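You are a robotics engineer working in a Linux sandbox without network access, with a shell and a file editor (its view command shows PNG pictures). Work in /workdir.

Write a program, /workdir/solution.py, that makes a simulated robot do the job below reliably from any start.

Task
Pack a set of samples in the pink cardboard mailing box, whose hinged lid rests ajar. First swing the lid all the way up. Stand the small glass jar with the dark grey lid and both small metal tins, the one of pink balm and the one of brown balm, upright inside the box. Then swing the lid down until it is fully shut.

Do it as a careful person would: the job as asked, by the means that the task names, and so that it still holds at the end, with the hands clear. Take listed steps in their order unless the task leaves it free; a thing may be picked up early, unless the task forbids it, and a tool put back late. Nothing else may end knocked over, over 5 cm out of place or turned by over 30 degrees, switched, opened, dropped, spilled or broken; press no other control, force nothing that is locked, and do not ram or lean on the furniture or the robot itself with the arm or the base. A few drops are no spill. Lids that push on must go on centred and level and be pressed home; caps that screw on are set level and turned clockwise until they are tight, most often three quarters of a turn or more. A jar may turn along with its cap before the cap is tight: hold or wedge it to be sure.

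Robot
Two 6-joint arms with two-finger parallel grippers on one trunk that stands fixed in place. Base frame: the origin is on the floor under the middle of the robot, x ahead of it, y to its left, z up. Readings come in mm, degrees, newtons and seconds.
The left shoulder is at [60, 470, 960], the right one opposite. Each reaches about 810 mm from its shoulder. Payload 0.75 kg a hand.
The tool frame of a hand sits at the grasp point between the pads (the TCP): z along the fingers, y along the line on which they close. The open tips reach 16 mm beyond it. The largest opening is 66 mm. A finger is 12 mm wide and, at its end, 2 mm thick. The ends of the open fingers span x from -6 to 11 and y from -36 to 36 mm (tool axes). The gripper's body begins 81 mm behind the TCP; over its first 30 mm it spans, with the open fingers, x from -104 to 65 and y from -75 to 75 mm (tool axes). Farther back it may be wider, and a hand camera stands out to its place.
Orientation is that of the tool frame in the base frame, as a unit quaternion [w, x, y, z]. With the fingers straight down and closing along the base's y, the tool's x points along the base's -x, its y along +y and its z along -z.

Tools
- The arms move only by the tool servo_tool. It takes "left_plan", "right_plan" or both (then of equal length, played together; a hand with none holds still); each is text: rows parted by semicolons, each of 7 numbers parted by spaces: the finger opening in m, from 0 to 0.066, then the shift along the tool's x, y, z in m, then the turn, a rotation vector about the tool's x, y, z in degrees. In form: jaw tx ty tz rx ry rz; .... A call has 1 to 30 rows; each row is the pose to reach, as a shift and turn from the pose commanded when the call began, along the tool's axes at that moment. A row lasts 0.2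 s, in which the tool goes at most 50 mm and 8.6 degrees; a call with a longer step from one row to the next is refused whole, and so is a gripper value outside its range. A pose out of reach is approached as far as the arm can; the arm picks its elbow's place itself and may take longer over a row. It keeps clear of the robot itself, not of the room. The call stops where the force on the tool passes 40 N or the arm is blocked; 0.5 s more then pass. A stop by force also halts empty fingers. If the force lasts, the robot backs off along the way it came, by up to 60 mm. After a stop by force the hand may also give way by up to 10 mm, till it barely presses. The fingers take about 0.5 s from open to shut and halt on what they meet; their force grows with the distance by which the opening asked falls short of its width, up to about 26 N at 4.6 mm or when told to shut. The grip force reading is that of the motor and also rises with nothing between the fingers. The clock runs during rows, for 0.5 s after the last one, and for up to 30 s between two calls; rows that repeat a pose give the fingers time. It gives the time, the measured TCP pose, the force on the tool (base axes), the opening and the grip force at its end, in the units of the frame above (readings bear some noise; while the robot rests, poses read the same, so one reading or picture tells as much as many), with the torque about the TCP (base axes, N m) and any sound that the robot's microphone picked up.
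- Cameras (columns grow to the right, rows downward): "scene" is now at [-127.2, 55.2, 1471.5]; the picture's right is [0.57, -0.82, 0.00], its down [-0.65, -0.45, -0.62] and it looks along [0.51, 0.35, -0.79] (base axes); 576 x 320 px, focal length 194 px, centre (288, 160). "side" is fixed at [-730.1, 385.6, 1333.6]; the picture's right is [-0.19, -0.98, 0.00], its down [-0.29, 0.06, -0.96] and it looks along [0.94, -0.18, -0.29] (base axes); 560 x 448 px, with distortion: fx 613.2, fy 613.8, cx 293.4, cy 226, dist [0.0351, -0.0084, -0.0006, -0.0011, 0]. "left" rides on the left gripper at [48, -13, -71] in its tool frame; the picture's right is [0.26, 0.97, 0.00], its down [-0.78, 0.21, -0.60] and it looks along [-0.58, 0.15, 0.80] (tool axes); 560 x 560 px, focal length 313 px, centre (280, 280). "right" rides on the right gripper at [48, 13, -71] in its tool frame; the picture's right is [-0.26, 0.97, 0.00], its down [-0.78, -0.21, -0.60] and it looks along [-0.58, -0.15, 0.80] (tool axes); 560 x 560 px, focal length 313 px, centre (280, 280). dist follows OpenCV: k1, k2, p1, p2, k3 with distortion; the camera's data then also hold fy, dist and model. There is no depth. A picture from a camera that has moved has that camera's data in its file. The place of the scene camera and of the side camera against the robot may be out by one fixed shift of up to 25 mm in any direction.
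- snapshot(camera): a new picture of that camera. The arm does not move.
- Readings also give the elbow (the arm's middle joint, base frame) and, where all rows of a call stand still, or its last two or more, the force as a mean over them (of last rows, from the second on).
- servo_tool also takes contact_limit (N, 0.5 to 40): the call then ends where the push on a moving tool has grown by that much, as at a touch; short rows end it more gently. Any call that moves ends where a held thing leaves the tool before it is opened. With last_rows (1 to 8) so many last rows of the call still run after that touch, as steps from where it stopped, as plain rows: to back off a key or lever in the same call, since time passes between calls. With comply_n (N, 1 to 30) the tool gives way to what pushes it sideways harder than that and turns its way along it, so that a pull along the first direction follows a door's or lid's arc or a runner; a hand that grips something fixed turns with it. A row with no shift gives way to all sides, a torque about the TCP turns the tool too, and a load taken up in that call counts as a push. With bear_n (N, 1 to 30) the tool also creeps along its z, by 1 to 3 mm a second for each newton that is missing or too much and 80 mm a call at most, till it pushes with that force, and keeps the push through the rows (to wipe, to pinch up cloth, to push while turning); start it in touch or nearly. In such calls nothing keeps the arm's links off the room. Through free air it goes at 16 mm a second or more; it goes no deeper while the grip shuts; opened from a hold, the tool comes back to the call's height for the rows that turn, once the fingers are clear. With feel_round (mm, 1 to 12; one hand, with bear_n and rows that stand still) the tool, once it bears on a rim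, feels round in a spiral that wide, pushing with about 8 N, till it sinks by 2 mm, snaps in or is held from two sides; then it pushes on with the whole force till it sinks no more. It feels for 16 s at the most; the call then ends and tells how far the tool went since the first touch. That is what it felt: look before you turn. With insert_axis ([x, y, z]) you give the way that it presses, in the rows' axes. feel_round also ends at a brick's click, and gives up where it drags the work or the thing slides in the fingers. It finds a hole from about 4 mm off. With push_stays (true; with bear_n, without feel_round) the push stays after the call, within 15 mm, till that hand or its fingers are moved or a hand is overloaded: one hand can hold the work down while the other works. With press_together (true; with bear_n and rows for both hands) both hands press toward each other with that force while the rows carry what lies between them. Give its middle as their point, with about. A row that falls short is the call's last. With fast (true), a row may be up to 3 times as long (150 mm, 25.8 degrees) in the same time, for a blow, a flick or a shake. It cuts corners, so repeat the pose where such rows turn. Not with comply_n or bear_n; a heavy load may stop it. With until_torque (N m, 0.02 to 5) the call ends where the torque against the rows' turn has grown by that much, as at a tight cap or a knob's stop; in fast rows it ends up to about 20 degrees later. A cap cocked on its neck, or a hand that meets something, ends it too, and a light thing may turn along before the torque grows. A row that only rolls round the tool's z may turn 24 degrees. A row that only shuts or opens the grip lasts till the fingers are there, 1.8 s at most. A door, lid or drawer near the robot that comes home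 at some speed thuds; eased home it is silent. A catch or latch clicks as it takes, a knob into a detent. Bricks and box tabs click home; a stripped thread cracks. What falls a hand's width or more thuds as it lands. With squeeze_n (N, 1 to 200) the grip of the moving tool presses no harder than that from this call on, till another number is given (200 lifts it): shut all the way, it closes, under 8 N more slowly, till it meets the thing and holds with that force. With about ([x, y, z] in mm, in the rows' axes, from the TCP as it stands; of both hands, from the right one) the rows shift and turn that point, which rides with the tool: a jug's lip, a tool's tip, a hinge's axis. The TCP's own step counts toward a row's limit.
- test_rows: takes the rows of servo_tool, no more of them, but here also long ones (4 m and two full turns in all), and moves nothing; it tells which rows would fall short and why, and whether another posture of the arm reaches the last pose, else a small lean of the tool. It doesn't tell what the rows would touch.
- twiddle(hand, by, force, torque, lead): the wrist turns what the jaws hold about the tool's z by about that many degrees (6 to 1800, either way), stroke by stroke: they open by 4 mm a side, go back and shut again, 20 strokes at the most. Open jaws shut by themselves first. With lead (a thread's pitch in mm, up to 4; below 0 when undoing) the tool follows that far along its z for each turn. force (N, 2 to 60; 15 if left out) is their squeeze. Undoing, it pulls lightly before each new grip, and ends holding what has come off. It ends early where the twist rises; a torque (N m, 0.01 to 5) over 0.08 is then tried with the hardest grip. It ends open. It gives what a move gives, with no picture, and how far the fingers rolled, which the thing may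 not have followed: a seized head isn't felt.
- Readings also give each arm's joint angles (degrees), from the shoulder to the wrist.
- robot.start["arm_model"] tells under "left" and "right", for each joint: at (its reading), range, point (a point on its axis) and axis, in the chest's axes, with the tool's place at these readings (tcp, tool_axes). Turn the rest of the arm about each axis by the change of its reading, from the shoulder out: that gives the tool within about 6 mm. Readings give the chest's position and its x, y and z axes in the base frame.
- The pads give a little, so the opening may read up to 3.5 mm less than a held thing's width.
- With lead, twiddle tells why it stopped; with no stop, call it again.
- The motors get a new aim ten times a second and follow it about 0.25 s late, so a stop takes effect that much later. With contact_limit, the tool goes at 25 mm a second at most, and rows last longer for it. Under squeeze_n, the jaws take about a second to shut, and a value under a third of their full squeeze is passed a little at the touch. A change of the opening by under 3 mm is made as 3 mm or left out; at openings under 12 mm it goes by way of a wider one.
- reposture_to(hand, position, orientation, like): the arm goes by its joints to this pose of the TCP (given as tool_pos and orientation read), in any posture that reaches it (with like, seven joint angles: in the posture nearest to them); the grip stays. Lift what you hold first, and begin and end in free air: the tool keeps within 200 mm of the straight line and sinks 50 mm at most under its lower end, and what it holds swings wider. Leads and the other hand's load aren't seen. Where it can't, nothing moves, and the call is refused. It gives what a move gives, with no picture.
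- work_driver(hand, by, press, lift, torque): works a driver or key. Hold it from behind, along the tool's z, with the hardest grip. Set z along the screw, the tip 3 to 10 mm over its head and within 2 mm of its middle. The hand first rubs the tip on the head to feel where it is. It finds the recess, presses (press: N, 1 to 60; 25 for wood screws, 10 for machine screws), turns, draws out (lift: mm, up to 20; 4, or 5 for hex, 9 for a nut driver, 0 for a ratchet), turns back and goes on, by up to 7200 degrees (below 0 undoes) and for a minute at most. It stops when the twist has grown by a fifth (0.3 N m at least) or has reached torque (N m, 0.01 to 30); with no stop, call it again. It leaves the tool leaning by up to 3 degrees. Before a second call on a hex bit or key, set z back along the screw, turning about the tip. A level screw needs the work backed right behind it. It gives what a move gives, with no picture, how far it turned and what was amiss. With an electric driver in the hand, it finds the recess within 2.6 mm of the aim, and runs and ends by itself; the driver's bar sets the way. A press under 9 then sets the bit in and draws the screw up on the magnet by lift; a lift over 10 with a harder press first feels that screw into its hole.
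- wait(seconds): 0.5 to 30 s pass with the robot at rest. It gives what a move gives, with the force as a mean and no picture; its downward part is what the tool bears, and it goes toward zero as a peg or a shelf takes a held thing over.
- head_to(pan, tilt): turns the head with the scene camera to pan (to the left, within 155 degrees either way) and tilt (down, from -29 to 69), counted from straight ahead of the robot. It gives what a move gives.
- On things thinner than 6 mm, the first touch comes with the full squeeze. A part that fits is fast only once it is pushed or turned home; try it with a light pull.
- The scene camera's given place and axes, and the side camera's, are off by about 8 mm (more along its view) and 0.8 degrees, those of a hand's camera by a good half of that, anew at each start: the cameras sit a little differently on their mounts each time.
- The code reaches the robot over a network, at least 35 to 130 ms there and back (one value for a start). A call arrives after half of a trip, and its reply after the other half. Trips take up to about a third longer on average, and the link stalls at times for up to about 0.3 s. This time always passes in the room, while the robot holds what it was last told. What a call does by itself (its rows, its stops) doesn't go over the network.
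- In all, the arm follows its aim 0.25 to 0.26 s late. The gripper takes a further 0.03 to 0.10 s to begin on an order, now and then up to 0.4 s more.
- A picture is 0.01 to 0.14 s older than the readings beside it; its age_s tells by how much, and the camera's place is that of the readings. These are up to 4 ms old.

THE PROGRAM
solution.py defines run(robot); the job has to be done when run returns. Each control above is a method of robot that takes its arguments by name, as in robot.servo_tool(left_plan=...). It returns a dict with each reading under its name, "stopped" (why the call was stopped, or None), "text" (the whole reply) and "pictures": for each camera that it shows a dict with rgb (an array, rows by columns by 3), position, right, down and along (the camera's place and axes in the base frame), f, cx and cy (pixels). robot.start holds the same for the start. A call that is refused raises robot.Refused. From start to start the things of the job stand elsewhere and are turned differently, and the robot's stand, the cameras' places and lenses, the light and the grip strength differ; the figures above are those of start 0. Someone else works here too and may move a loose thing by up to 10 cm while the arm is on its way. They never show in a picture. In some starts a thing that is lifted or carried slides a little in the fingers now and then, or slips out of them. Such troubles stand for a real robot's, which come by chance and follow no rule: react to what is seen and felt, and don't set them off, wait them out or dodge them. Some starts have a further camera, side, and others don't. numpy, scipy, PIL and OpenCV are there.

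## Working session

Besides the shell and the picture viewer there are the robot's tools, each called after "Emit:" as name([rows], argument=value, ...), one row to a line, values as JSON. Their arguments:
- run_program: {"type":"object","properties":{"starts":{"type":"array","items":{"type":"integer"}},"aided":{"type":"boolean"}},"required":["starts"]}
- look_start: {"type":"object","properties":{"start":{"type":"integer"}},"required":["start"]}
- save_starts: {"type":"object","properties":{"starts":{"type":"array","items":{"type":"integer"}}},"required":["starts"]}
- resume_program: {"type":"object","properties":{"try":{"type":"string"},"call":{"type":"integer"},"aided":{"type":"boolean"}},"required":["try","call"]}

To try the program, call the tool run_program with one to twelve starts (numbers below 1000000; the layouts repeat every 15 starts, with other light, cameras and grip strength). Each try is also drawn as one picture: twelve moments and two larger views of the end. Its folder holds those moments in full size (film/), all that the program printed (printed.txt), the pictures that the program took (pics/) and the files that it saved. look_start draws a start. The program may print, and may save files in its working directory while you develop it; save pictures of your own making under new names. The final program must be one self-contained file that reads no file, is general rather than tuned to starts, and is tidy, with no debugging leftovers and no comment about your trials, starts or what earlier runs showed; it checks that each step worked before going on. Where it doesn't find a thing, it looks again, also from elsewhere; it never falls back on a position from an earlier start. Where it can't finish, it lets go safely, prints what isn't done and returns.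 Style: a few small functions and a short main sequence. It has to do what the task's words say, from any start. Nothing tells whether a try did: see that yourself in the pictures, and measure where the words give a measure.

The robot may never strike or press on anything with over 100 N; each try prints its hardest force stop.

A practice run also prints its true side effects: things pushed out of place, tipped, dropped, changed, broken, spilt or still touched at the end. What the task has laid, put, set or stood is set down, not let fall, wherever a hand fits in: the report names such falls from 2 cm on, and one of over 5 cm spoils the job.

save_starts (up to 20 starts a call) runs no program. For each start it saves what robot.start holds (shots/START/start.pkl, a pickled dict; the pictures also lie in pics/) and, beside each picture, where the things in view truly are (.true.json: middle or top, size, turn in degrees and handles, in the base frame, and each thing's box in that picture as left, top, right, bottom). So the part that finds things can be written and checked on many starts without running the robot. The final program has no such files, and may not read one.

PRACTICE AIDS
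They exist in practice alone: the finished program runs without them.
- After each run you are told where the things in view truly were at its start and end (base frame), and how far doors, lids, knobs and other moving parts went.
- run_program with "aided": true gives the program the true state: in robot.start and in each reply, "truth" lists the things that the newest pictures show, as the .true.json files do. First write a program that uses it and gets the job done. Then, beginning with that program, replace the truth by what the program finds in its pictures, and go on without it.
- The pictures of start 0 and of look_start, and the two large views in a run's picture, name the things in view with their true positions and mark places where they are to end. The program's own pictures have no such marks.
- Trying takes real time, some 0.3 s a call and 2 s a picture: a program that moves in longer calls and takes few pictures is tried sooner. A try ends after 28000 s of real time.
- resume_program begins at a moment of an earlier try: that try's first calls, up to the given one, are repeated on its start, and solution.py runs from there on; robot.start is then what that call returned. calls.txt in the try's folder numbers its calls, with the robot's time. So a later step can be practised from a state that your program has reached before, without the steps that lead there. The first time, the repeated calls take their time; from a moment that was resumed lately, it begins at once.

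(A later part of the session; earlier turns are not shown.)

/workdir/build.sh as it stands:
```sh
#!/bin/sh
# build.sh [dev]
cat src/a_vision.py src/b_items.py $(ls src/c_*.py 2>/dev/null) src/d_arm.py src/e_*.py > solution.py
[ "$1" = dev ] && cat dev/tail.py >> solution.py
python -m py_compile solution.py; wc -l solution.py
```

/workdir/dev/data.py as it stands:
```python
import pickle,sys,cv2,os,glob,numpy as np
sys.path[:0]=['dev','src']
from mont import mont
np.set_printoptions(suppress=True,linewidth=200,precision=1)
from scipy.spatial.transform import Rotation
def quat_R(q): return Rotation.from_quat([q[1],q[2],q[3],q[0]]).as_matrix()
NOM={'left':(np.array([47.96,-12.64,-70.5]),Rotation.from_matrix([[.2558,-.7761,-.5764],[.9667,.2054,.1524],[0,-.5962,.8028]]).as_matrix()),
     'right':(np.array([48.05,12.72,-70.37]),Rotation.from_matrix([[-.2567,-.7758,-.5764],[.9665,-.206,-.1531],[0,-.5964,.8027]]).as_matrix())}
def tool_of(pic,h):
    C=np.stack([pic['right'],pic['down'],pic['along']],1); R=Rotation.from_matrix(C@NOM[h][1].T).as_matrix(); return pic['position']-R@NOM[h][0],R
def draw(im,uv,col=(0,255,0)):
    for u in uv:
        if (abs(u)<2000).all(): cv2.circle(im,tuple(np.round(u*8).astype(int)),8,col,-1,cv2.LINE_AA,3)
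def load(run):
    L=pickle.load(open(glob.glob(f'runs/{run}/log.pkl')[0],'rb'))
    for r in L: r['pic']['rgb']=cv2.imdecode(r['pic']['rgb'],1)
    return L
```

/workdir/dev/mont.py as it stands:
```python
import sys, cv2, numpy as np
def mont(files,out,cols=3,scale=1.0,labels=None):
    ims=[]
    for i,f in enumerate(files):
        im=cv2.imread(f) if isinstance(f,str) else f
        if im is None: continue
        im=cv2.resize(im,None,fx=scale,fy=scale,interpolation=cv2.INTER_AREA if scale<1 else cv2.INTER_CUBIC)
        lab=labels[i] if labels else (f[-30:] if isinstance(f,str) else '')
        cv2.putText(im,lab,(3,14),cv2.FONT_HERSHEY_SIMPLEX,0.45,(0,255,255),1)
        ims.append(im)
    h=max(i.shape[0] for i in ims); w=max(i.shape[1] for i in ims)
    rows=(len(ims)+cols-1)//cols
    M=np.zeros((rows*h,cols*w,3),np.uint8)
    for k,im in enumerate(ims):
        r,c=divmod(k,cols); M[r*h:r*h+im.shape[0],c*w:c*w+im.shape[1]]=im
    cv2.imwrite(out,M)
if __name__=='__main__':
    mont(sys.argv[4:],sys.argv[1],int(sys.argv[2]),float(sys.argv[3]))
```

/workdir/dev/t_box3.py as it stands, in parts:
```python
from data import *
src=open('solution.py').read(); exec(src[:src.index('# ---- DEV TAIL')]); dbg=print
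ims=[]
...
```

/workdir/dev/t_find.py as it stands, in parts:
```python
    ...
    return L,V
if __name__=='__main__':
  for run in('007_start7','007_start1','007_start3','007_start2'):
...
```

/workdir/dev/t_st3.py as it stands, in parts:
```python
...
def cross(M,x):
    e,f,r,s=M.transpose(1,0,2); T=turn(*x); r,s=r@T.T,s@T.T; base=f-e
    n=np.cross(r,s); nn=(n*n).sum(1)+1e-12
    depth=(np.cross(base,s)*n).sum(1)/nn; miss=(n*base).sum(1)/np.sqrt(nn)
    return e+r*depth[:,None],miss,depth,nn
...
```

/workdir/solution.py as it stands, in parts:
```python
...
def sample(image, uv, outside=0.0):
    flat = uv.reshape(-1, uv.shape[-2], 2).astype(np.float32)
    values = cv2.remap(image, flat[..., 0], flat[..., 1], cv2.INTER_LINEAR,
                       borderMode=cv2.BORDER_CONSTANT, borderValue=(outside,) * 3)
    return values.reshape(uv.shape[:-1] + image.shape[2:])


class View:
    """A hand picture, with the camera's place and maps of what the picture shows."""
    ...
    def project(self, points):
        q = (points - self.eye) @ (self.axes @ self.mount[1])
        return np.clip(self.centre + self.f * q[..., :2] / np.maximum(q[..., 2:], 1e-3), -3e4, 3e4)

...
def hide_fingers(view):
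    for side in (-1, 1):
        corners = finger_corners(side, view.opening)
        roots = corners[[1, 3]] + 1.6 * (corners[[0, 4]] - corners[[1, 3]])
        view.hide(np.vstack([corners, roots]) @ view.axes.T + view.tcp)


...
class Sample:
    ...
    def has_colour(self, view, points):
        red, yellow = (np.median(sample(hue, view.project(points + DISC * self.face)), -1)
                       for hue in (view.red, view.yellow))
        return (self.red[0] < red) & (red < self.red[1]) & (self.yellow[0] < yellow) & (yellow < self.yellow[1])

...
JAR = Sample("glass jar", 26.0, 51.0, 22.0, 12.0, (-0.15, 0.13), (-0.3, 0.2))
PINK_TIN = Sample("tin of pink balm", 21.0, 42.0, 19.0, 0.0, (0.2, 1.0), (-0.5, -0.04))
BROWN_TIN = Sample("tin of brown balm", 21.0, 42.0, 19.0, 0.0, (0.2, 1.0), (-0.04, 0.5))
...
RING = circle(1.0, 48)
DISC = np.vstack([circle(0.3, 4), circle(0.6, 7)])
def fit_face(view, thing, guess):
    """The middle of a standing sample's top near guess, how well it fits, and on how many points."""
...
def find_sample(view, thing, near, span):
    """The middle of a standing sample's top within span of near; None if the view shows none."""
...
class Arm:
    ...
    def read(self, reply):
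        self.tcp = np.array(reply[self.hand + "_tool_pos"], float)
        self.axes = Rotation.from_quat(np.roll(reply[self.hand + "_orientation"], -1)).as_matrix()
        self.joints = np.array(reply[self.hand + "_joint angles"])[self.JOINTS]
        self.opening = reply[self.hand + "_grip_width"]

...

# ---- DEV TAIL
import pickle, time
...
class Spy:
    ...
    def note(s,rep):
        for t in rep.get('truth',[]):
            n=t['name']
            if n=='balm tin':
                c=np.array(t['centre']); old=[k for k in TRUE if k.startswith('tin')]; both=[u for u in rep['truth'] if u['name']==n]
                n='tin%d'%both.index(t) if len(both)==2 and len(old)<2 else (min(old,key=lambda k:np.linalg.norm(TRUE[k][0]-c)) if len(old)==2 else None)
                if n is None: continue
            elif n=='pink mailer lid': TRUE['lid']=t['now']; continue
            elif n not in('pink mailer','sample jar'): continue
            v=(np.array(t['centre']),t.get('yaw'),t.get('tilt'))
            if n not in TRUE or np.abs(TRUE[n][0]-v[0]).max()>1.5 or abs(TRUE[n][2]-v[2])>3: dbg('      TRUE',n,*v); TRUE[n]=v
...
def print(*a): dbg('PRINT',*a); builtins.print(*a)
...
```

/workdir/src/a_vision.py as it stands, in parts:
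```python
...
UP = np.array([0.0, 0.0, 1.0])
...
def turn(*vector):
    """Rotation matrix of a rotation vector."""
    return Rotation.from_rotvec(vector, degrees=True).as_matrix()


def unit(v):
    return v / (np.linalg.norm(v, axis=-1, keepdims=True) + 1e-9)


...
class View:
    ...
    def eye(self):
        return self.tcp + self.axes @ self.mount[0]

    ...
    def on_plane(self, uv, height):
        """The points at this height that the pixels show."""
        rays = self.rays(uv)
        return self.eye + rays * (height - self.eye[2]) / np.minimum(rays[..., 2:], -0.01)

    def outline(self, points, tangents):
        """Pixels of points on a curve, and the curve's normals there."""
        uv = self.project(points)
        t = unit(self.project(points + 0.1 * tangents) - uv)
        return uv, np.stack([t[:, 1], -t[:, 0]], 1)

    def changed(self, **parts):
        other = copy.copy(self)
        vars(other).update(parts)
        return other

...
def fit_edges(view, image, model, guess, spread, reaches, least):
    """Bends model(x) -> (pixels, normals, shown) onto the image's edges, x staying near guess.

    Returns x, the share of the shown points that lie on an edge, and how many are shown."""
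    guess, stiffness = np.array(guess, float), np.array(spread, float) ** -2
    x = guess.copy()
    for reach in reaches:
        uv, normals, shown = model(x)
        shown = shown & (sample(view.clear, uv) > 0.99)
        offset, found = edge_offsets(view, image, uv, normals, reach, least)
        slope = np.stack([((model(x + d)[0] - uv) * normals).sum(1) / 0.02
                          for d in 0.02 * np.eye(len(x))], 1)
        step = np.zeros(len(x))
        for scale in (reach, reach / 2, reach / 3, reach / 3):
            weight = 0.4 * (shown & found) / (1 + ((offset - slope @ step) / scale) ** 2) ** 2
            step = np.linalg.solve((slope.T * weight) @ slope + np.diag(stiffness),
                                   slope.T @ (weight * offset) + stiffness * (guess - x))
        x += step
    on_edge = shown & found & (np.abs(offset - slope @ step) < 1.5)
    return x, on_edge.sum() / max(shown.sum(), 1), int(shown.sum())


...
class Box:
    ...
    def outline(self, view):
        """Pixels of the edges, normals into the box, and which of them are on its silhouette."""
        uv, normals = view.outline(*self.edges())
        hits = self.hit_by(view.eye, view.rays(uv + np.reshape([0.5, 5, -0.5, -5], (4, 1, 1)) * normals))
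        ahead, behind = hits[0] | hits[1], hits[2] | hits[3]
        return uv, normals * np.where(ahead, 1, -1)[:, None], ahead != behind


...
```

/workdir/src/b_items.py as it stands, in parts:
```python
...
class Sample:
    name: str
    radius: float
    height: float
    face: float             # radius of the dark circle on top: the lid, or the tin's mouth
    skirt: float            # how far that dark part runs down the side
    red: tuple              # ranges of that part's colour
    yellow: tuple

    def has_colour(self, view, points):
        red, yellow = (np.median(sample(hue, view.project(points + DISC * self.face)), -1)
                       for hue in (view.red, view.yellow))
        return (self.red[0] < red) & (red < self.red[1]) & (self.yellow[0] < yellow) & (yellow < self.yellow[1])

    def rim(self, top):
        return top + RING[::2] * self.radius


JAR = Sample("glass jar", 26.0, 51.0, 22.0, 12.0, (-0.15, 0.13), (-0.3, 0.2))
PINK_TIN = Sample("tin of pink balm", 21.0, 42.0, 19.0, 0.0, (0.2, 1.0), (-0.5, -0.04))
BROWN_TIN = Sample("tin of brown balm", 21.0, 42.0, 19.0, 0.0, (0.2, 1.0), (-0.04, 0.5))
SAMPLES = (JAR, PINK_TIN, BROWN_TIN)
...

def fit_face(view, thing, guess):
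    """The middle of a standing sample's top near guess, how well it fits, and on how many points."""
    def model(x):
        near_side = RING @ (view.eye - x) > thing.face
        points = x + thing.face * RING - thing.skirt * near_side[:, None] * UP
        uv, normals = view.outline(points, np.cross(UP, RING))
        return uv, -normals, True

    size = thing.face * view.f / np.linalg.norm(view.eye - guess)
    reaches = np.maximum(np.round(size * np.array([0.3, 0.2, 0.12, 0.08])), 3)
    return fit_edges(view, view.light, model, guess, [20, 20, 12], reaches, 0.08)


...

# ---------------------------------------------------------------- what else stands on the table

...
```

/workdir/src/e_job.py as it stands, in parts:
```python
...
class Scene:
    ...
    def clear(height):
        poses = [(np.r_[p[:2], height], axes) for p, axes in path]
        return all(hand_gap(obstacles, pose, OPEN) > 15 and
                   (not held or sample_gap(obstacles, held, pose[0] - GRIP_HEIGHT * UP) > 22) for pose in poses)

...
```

View /workdir/dev/m1.png

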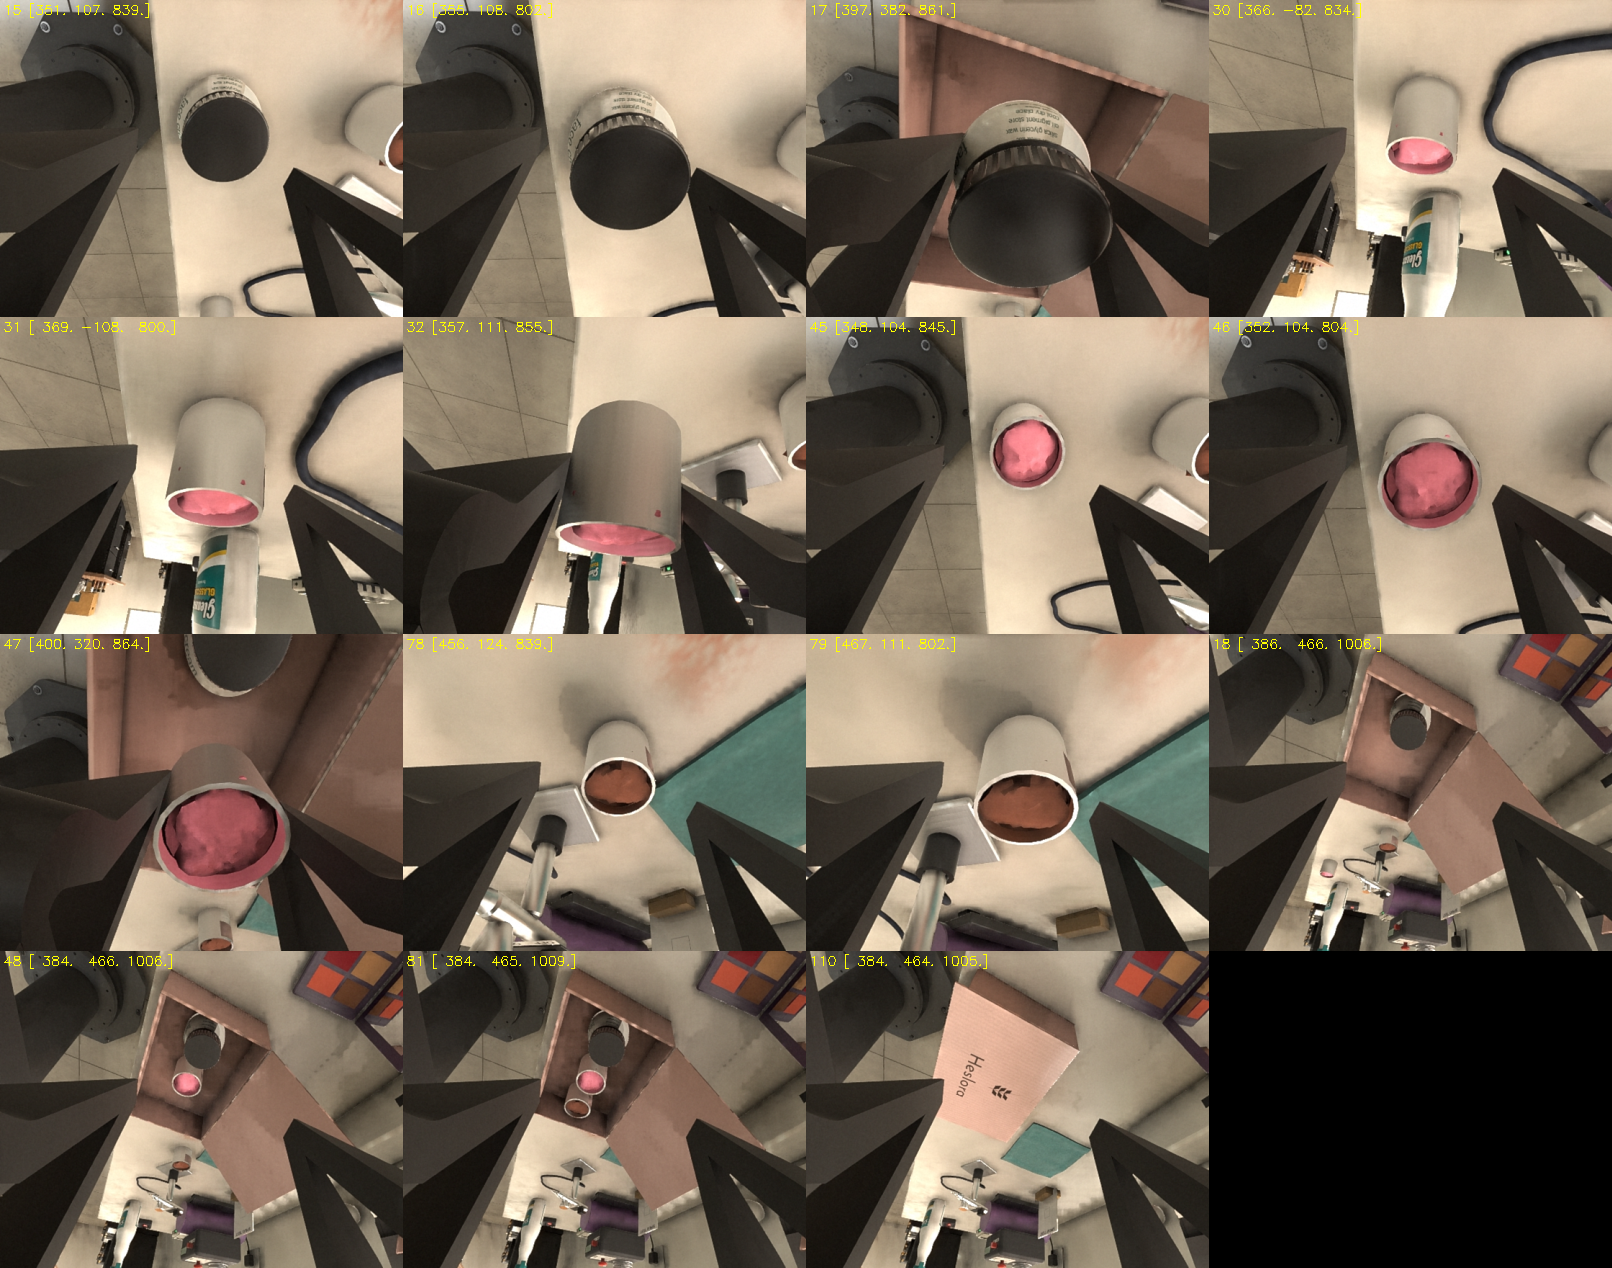

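```bash
cd /workdir; cat > dev/t_close.py <<'E'
from data import *
src=open('solution.py').read(); exec(src[:src.index('# ---- DEV TAIL')]); dbg=print
np.set_printoptions(precision=2)
def view_of(q):
    v=View(q['pic'],q['tcp'],q['tilt']@q['axes'],q['mount'],q['opening']); hide_fingers(v); return v
if __name__=='__main__':
  L=load('008_start7'); ims=[]
  for i,th in((15,JAR),(16,JAR),(31,PINK_TIN),(45,PINK_TIN),(46,PINK_TIN),(79,BROWN_TIN)):
    q=L[i]; v=view_of(q); c=min((t['centre'] for t in q['truth'] if t['name'] in('sample jar','balm tin')),key=lambda c:np.linalg.norm(c-q['tcp'])); c=np.r_[c[:2],750+th.height]
    print(i,find_sample(v,th,c,10))
    x,qu,n=fit_face(v,th,c); print(i,x-c,qu,n,th.has_colour(v,x),[np.median(sample(h,v.project(x+DISC*th.face))) for h in(v.red,v.yellow)])
    im=cv2.cvtColor(q['pic']['rgb'],cv2.COLOR_RGB2BGR); draw(im,v.project(x+RING*th.face)); ims.append(im[110:350,180:420])
  mont(ims,'dev/m1.png',6,1.1)
E
python dev/t_close.py
```

```text
15 None
15 [-3.71  0.75  1.27] 0.8541666666666666 48 True [np.float32(-0.021432962), np.float32(-0.039547645)]
16 None
16 [-1.36  1.06  2.22] 0.8409090909090909 44 True [np.float32(-0.016879149), np.float32(-0.03392046)]
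31 None
31 [1.85 1.77 4.42] 0.5208333333333334 48 True [np.float32(0.4964295), np.float32(-0.18790856)]
45 [352.31 105.47 794.73]
45 [-3.68  0.47  2.74] 0.9375 48 True [np.float32(0.47686833), np.float32(-0.18035975)]
46 [354.74 105.88 795.16]
46 [-1.26  0.88  3.16] 0.875 48 True [np.float32(0.49099264), np.float32(-0.18194406)]
79 None
79 [-0.55  1.5   1.82] 0.8333333333333334 48 True [np.float32(0.364269), np.float32(0.11923206)]
```

View /workdir/dev/m1.png

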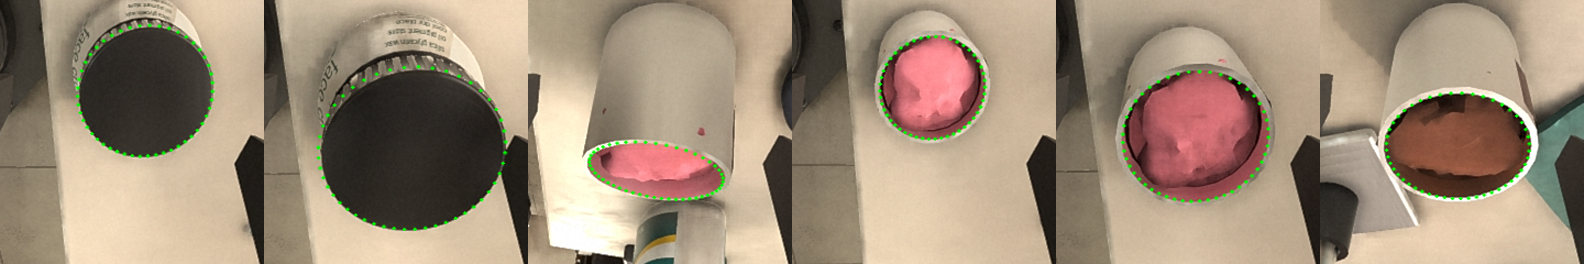

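```bash
cd /workdir; python - <<'E'
s=open('src/a_vision.py').read()
s=s.replace("(np.abs(offset - slope @ step) < 1.5)","(np.abs(offset - slope @ step) < reach / 2)")
open('src/a_vision.py','w').write(s)
s=open('src/b_items.py').read()
a=s.index("def fit_face("); b=s.index("# ---------------------------------------------------------------- what else")
s=s[:a]+'''def fit_face(view, image, thing, guess):
    """The middle of a standing sample's top near guess, how well it fits, and on how many points."""
    def model(x):
        tilted = view.changed(axes=turn(x[3], x[4], 0) @ view.axes)
        near_side = RING @ (tilted.eye - x[:3]) > thing.face
        points = x[:3] + thing.face * RING - thing.skirt * near_side[:, None] * UP
        uv, normals = tilted.outline(points, np.cross(UP, RING))
        return uv, -normals, True

    size = thing.face * view.f / np.linalg.norm(view.eye - guess)
    reaches = np.maximum(np.round(size * np.array([0.3, 0.2, 0.12, 0.09])), 3)
    x, quality, count = fit_edges(view, image, model, [*guess, 0, 0], [20, 20, 12, 1, 1], reaches, 0.08)
    return x[:3], quality, count


def find_sample(view, thing, near, span):
    """The middle of a standing sample's top within span of near; None if the view shows none."""
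    ticks = np.arange(-span, span + 1, max(span / 70, 2))
    tops = near + np.stack(np.meshgrid(ticks, ticks, [0]), -1).reshape(-1, 1, 3)
    tops = tops[thing.has_colour(view, tops)]
    if not len(tops):
        return None
    image = view.light + thing.tint * view.red
    inner, outer = (view.project(tops + RING[::2] * (thing.face + d)) for d in (-4, 2))
    contrast = np.clip(sample(image, outer) - sample(image, inner), -0.1, 0.4)
    score = (contrast * sample(view.clear, inner) * sample(view.clear, outer)).mean(1)
    for _ in range(3):
        guess = tops[score.argmax(), 0]
        top, quality, count = fit_face(view, image, thing, guess)
        SEEN.append((top, quality, count, score.max(), thing.has_colour(view, top)))  # DEV
        if quality > 0.8 and count > 28 and abs(top[2] - near[2]) < 22 and thing.has_colour(view, top):
            return top
        score[np.linalg.norm(tops[:, 0] - guess, axis=1) < thing.face] = -1
    return None
SEEN = []  # DEV


'''+s[b:]
s=s.replace("    yellow: tuple\n","    yellow: tuple\n    tint: float             # how much redness counts as brightness in telling it from what is around\n")
s=s.replace("(-0.3, 0.2))","(-0.3, 0.2), 1.5)").replace("(-0.5, -0.04))","(-0.5, -0.04), -1.5)").replace("(-0.04, 0.5))","(-0.04, 0.5), -1.5)")
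open('src/b_items.py','w').write(s)
E
./build.sh dev
cat > dev/t_det.py <<'E'
from t_close import *
from collections import Counter
def truths(L):
    """per view: true tops by sample"""
    out=[]; cur={}
    for q in L:
        tins=[np.array(t['centre']) for t in q['truth'] if t['name']=='balm tin']; jar=[np.array(t['centre']) for t in q['truth'] if t['name']=='sample jar']
        if jar: cur[JAR]=jar[0]+[0,0,27]
        if len(tins)==2:
            if PINK_TIN not in cur: first=int(tins[0][1]>tins[1][1])
            cur[PINK_TIN],cur[BROWN_TIN]=tins[first]+[0,0,21],tins[1-first]+[0,0,21]
        out.append(dict(cur))
    return out
if __name__=='__main__':
  C=Counter(); Q=[]
  for run in sys.argv[1:]:
    L=load(run)
    for i,(q,T) in enumerate(zip(L,truths(L))):
        if q['opening']<60 or len(T)<3: continue
        q.setdefault('tilt',np.eye(3)); v=view_of(q); close=q['tcp'][2]<950
        for th in SAMPLES:
            c=T[th]; uv=v.project(c+RING*th.face); vis=(sample(v.clear,uv)>.99).mean()>0.9 and unit(v.eye-c)[2]>(0.25 if close else 0.55) and q['true']['lid']>100
            if close and np.linalg.norm((c-q['tcp'])[:2])>30+100*np.hypot(*q['axes'][:2,2]): continue
            SEEN.clear(); p=find_sample(v,th,c+[5,-5,0],16) if close else find_sample(v,th,v.on_plane(np.array([280.,130]),750+th.height),200)
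            good=p is not None and np.linalg.norm((p-c)[:2])<35
            C[th.name[-10:],'close' if close else 'far','hit' if good else 'FALSE' if p is not None else 'MISS' if vis else 'none']+=1
            if good and close: Q.append(SEEN[-1][1])
            if (p is not None and not good) or (vis and not good): print(run,i,th.name[-10:],'close' if close else 'far','FALSE' if p is not None else 'miss',c.round(),[((s[0]-c).round().astype(int).tolist(),round(float(s[1]),2),s[2],round(float(s[3]),2),bool(s[4])) for s in (SEEN[-1:] if p is not None else SEEN[:1])])
  print(sorted((k,n) for k,n in C.items() if k[2]!='none')); print(np.sort(Q)[:12])
E
python dev/t_det.py 008_start7 008_start1 007_start2 007_start3
```

```text
908 solution.py
008_start7 8  pink balm far miss [ 369. -122.  792.] [([201, 44, 8], 0.69, 48, 0.17, True)]
008_start7 23  pink balm far miss [ 369. -122.  792.] [([205, 34, 3], 0.67, 48, 0.17, True)]
008_start7 59 glass jar far miss [399. 381. 804.] [([-1, 4, -5], 0.79, 48, 0.26, True)]
008_start7 60  pink balm far miss [401. 322. 795.] [([92, 287, -5], 0.67, 48, 0.34, False)]
008_start7 64 glass jar far miss [399. 381. 804.] [([-168, 1, 23], 0.54, 48, 0.24, True)]
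008_start7 65 glass jar far miss [399. 381. 804.] [([-18, 14, 1], 0.4, 48, 0.21, True)]
008_start7 65 brown balm far miss [471. 109. 792.] [([-121, 128, 1], 0.33, 48, 0.19, False)]
008_start7 66 glass jar far miss [399. 381. 804.] [([-130, -43, -15], 0.45, 31, 0.16, True)]
008_start7 92 glass jar far miss [399. 380. 804.] [([0, 1, -6], 0.75, 48, 0.25, True)]
008_start7 93  pink balm far miss [401. 321. 795.] [([63, 230, 3], 0.35, 48, 0.34, True)]
008_start7 94 brown balm far miss [400. 264. 795.] [([93, 339, -4], 0.48, 48, 0.38, True)]
008_start7 97 glass jar far miss [399. 380. 804.] [([-166, 2, 23], 0.52, 48, 0.23, True)]
008_start7 98 glass jar far miss [399. 380. 804.] [([-17, 15, -1], 0.33, 48, 0.22, True)]
008_start7 99 glass jar far miss [399. 380. 804.] [([-129, -49, -23], 0.45, 33, 0.19, True)]
008_start1 4  pink balm far miss [411.  35. 792.] [([-5, 18, -6], 0.44, 48, 0.17, False)]
008_start1 13 glass jar close miss [410. 110. 801.] [([4, -2, -5], 0.75, 48, 0.4, True)]
008_start1 18  pink balm far miss [411.  35. 792.] [([-7, 22, -1], 0.31, 48, 0.19, True)]
008_start1 31 glass jar far miss [441. 383. 804.] [([-10, 6, 1], 0.56, 48, 0.26, True)]
008_start1 42  pink balm far miss [443. 324. 795.] [([100, 278, -21], 0.69, 48, 0.35, False)]
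008_start1 46 glass jar far miss [441. 383. 804.] [([-8, 10, -5], 0.21, 48, 0.26, True)]
007_start2 2 glass jar far FALSE [410. 110. 801.] [([-19, 30, -8], 0.95, 37, 0.26, True)]
007_start2 13 brown balm far miss [427. 170. 792.] [([-1, 18, -5], 1.0, 25, 0.22, True)]
007_start2 14 glass jar far miss [410. 110. 801.] [([171, -145, -8], 0.6, 48, 0.25, True)]
007_start3 7 glass jar far FALSE [310. 110. 801.] [([-20, 36, -3], 1.0, 31, 0.21, True)]
007_start3 7 brown balm far miss [310. 182. 792.] [([-19, 17, -7], 0.79, 33, 0.27, True)]
007_start3 12 brown balm far miss [310. 182. 792.] [([-2, 17, -9], 1.0, 27, 0.25, True)]
[((' pink balm', 'close', 'hit'), 9), ((' pink balm', 'far', 'MISS'), 7), ((' pink balm', 'far', 'hit'), 71), (('brown balm', 'close', 'hit'), 6), (('brown balm', 'far', 'MISS'), 5), (('brown balm', 'far', 'hit'), 90), (('glass jar', 'close', 'MISS'), 1), (('glass jar', 'close', 'hit'), 5), (('glass jar', 'far', 'FALSE'), 2), (('glass jar', 'far', 'MISS'), 11), (('glass jar', 'far', 'hit'), 44)]
[0.9  0.92 0.94 0.98 0.98 1.   1.   1.   1.   1.   1.   1.  ]
```

```bash
cd /workdir && cat build.sh && wc -l src/*.py dev/*.py
```

```text
#!/bin/sh
# build.sh [dev]
cat src/a_vision.py src/b_items.py $(ls src/c_*.py 2>/dev/null) src/d_arm.py src/e_*.py > solution.py
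[ "$1" = dev ] && cat dev/tail.py >> solution.py
python -m py_compile solution.py; wc -l solution.py
   293 src/a_vision.py
   107 src/b_items.py
   152 src/d_arm.py
   313 src/e_job.py
    17 dev/data.py
    62 dev/fing.py
    37 dev/fing2.py
    35 dev/kin.py
    45 dev/lib0.py
    18 dev/mont.py
    32 dev/ov.py
     3 dev/show.py
   900 dev/sol_008.py
    13 dev/summ.py
    21 dev/t_box.py
    17 dev/t_box2.py
    14 dev/t_box3.py
    13 dev/t_close.py
    13 dev/t_crop.py
    29 dev/t_det.py
    23 dev/t_find.py
    29 dev/t_item.py
    19 dev/t_plan.py
    25 dev/t_reach.py
    43 dev/t_st.py
    36 dev/t_st2.py
    33 dev/t_st3.py
    43 dev/tail.py
  2385 total
```

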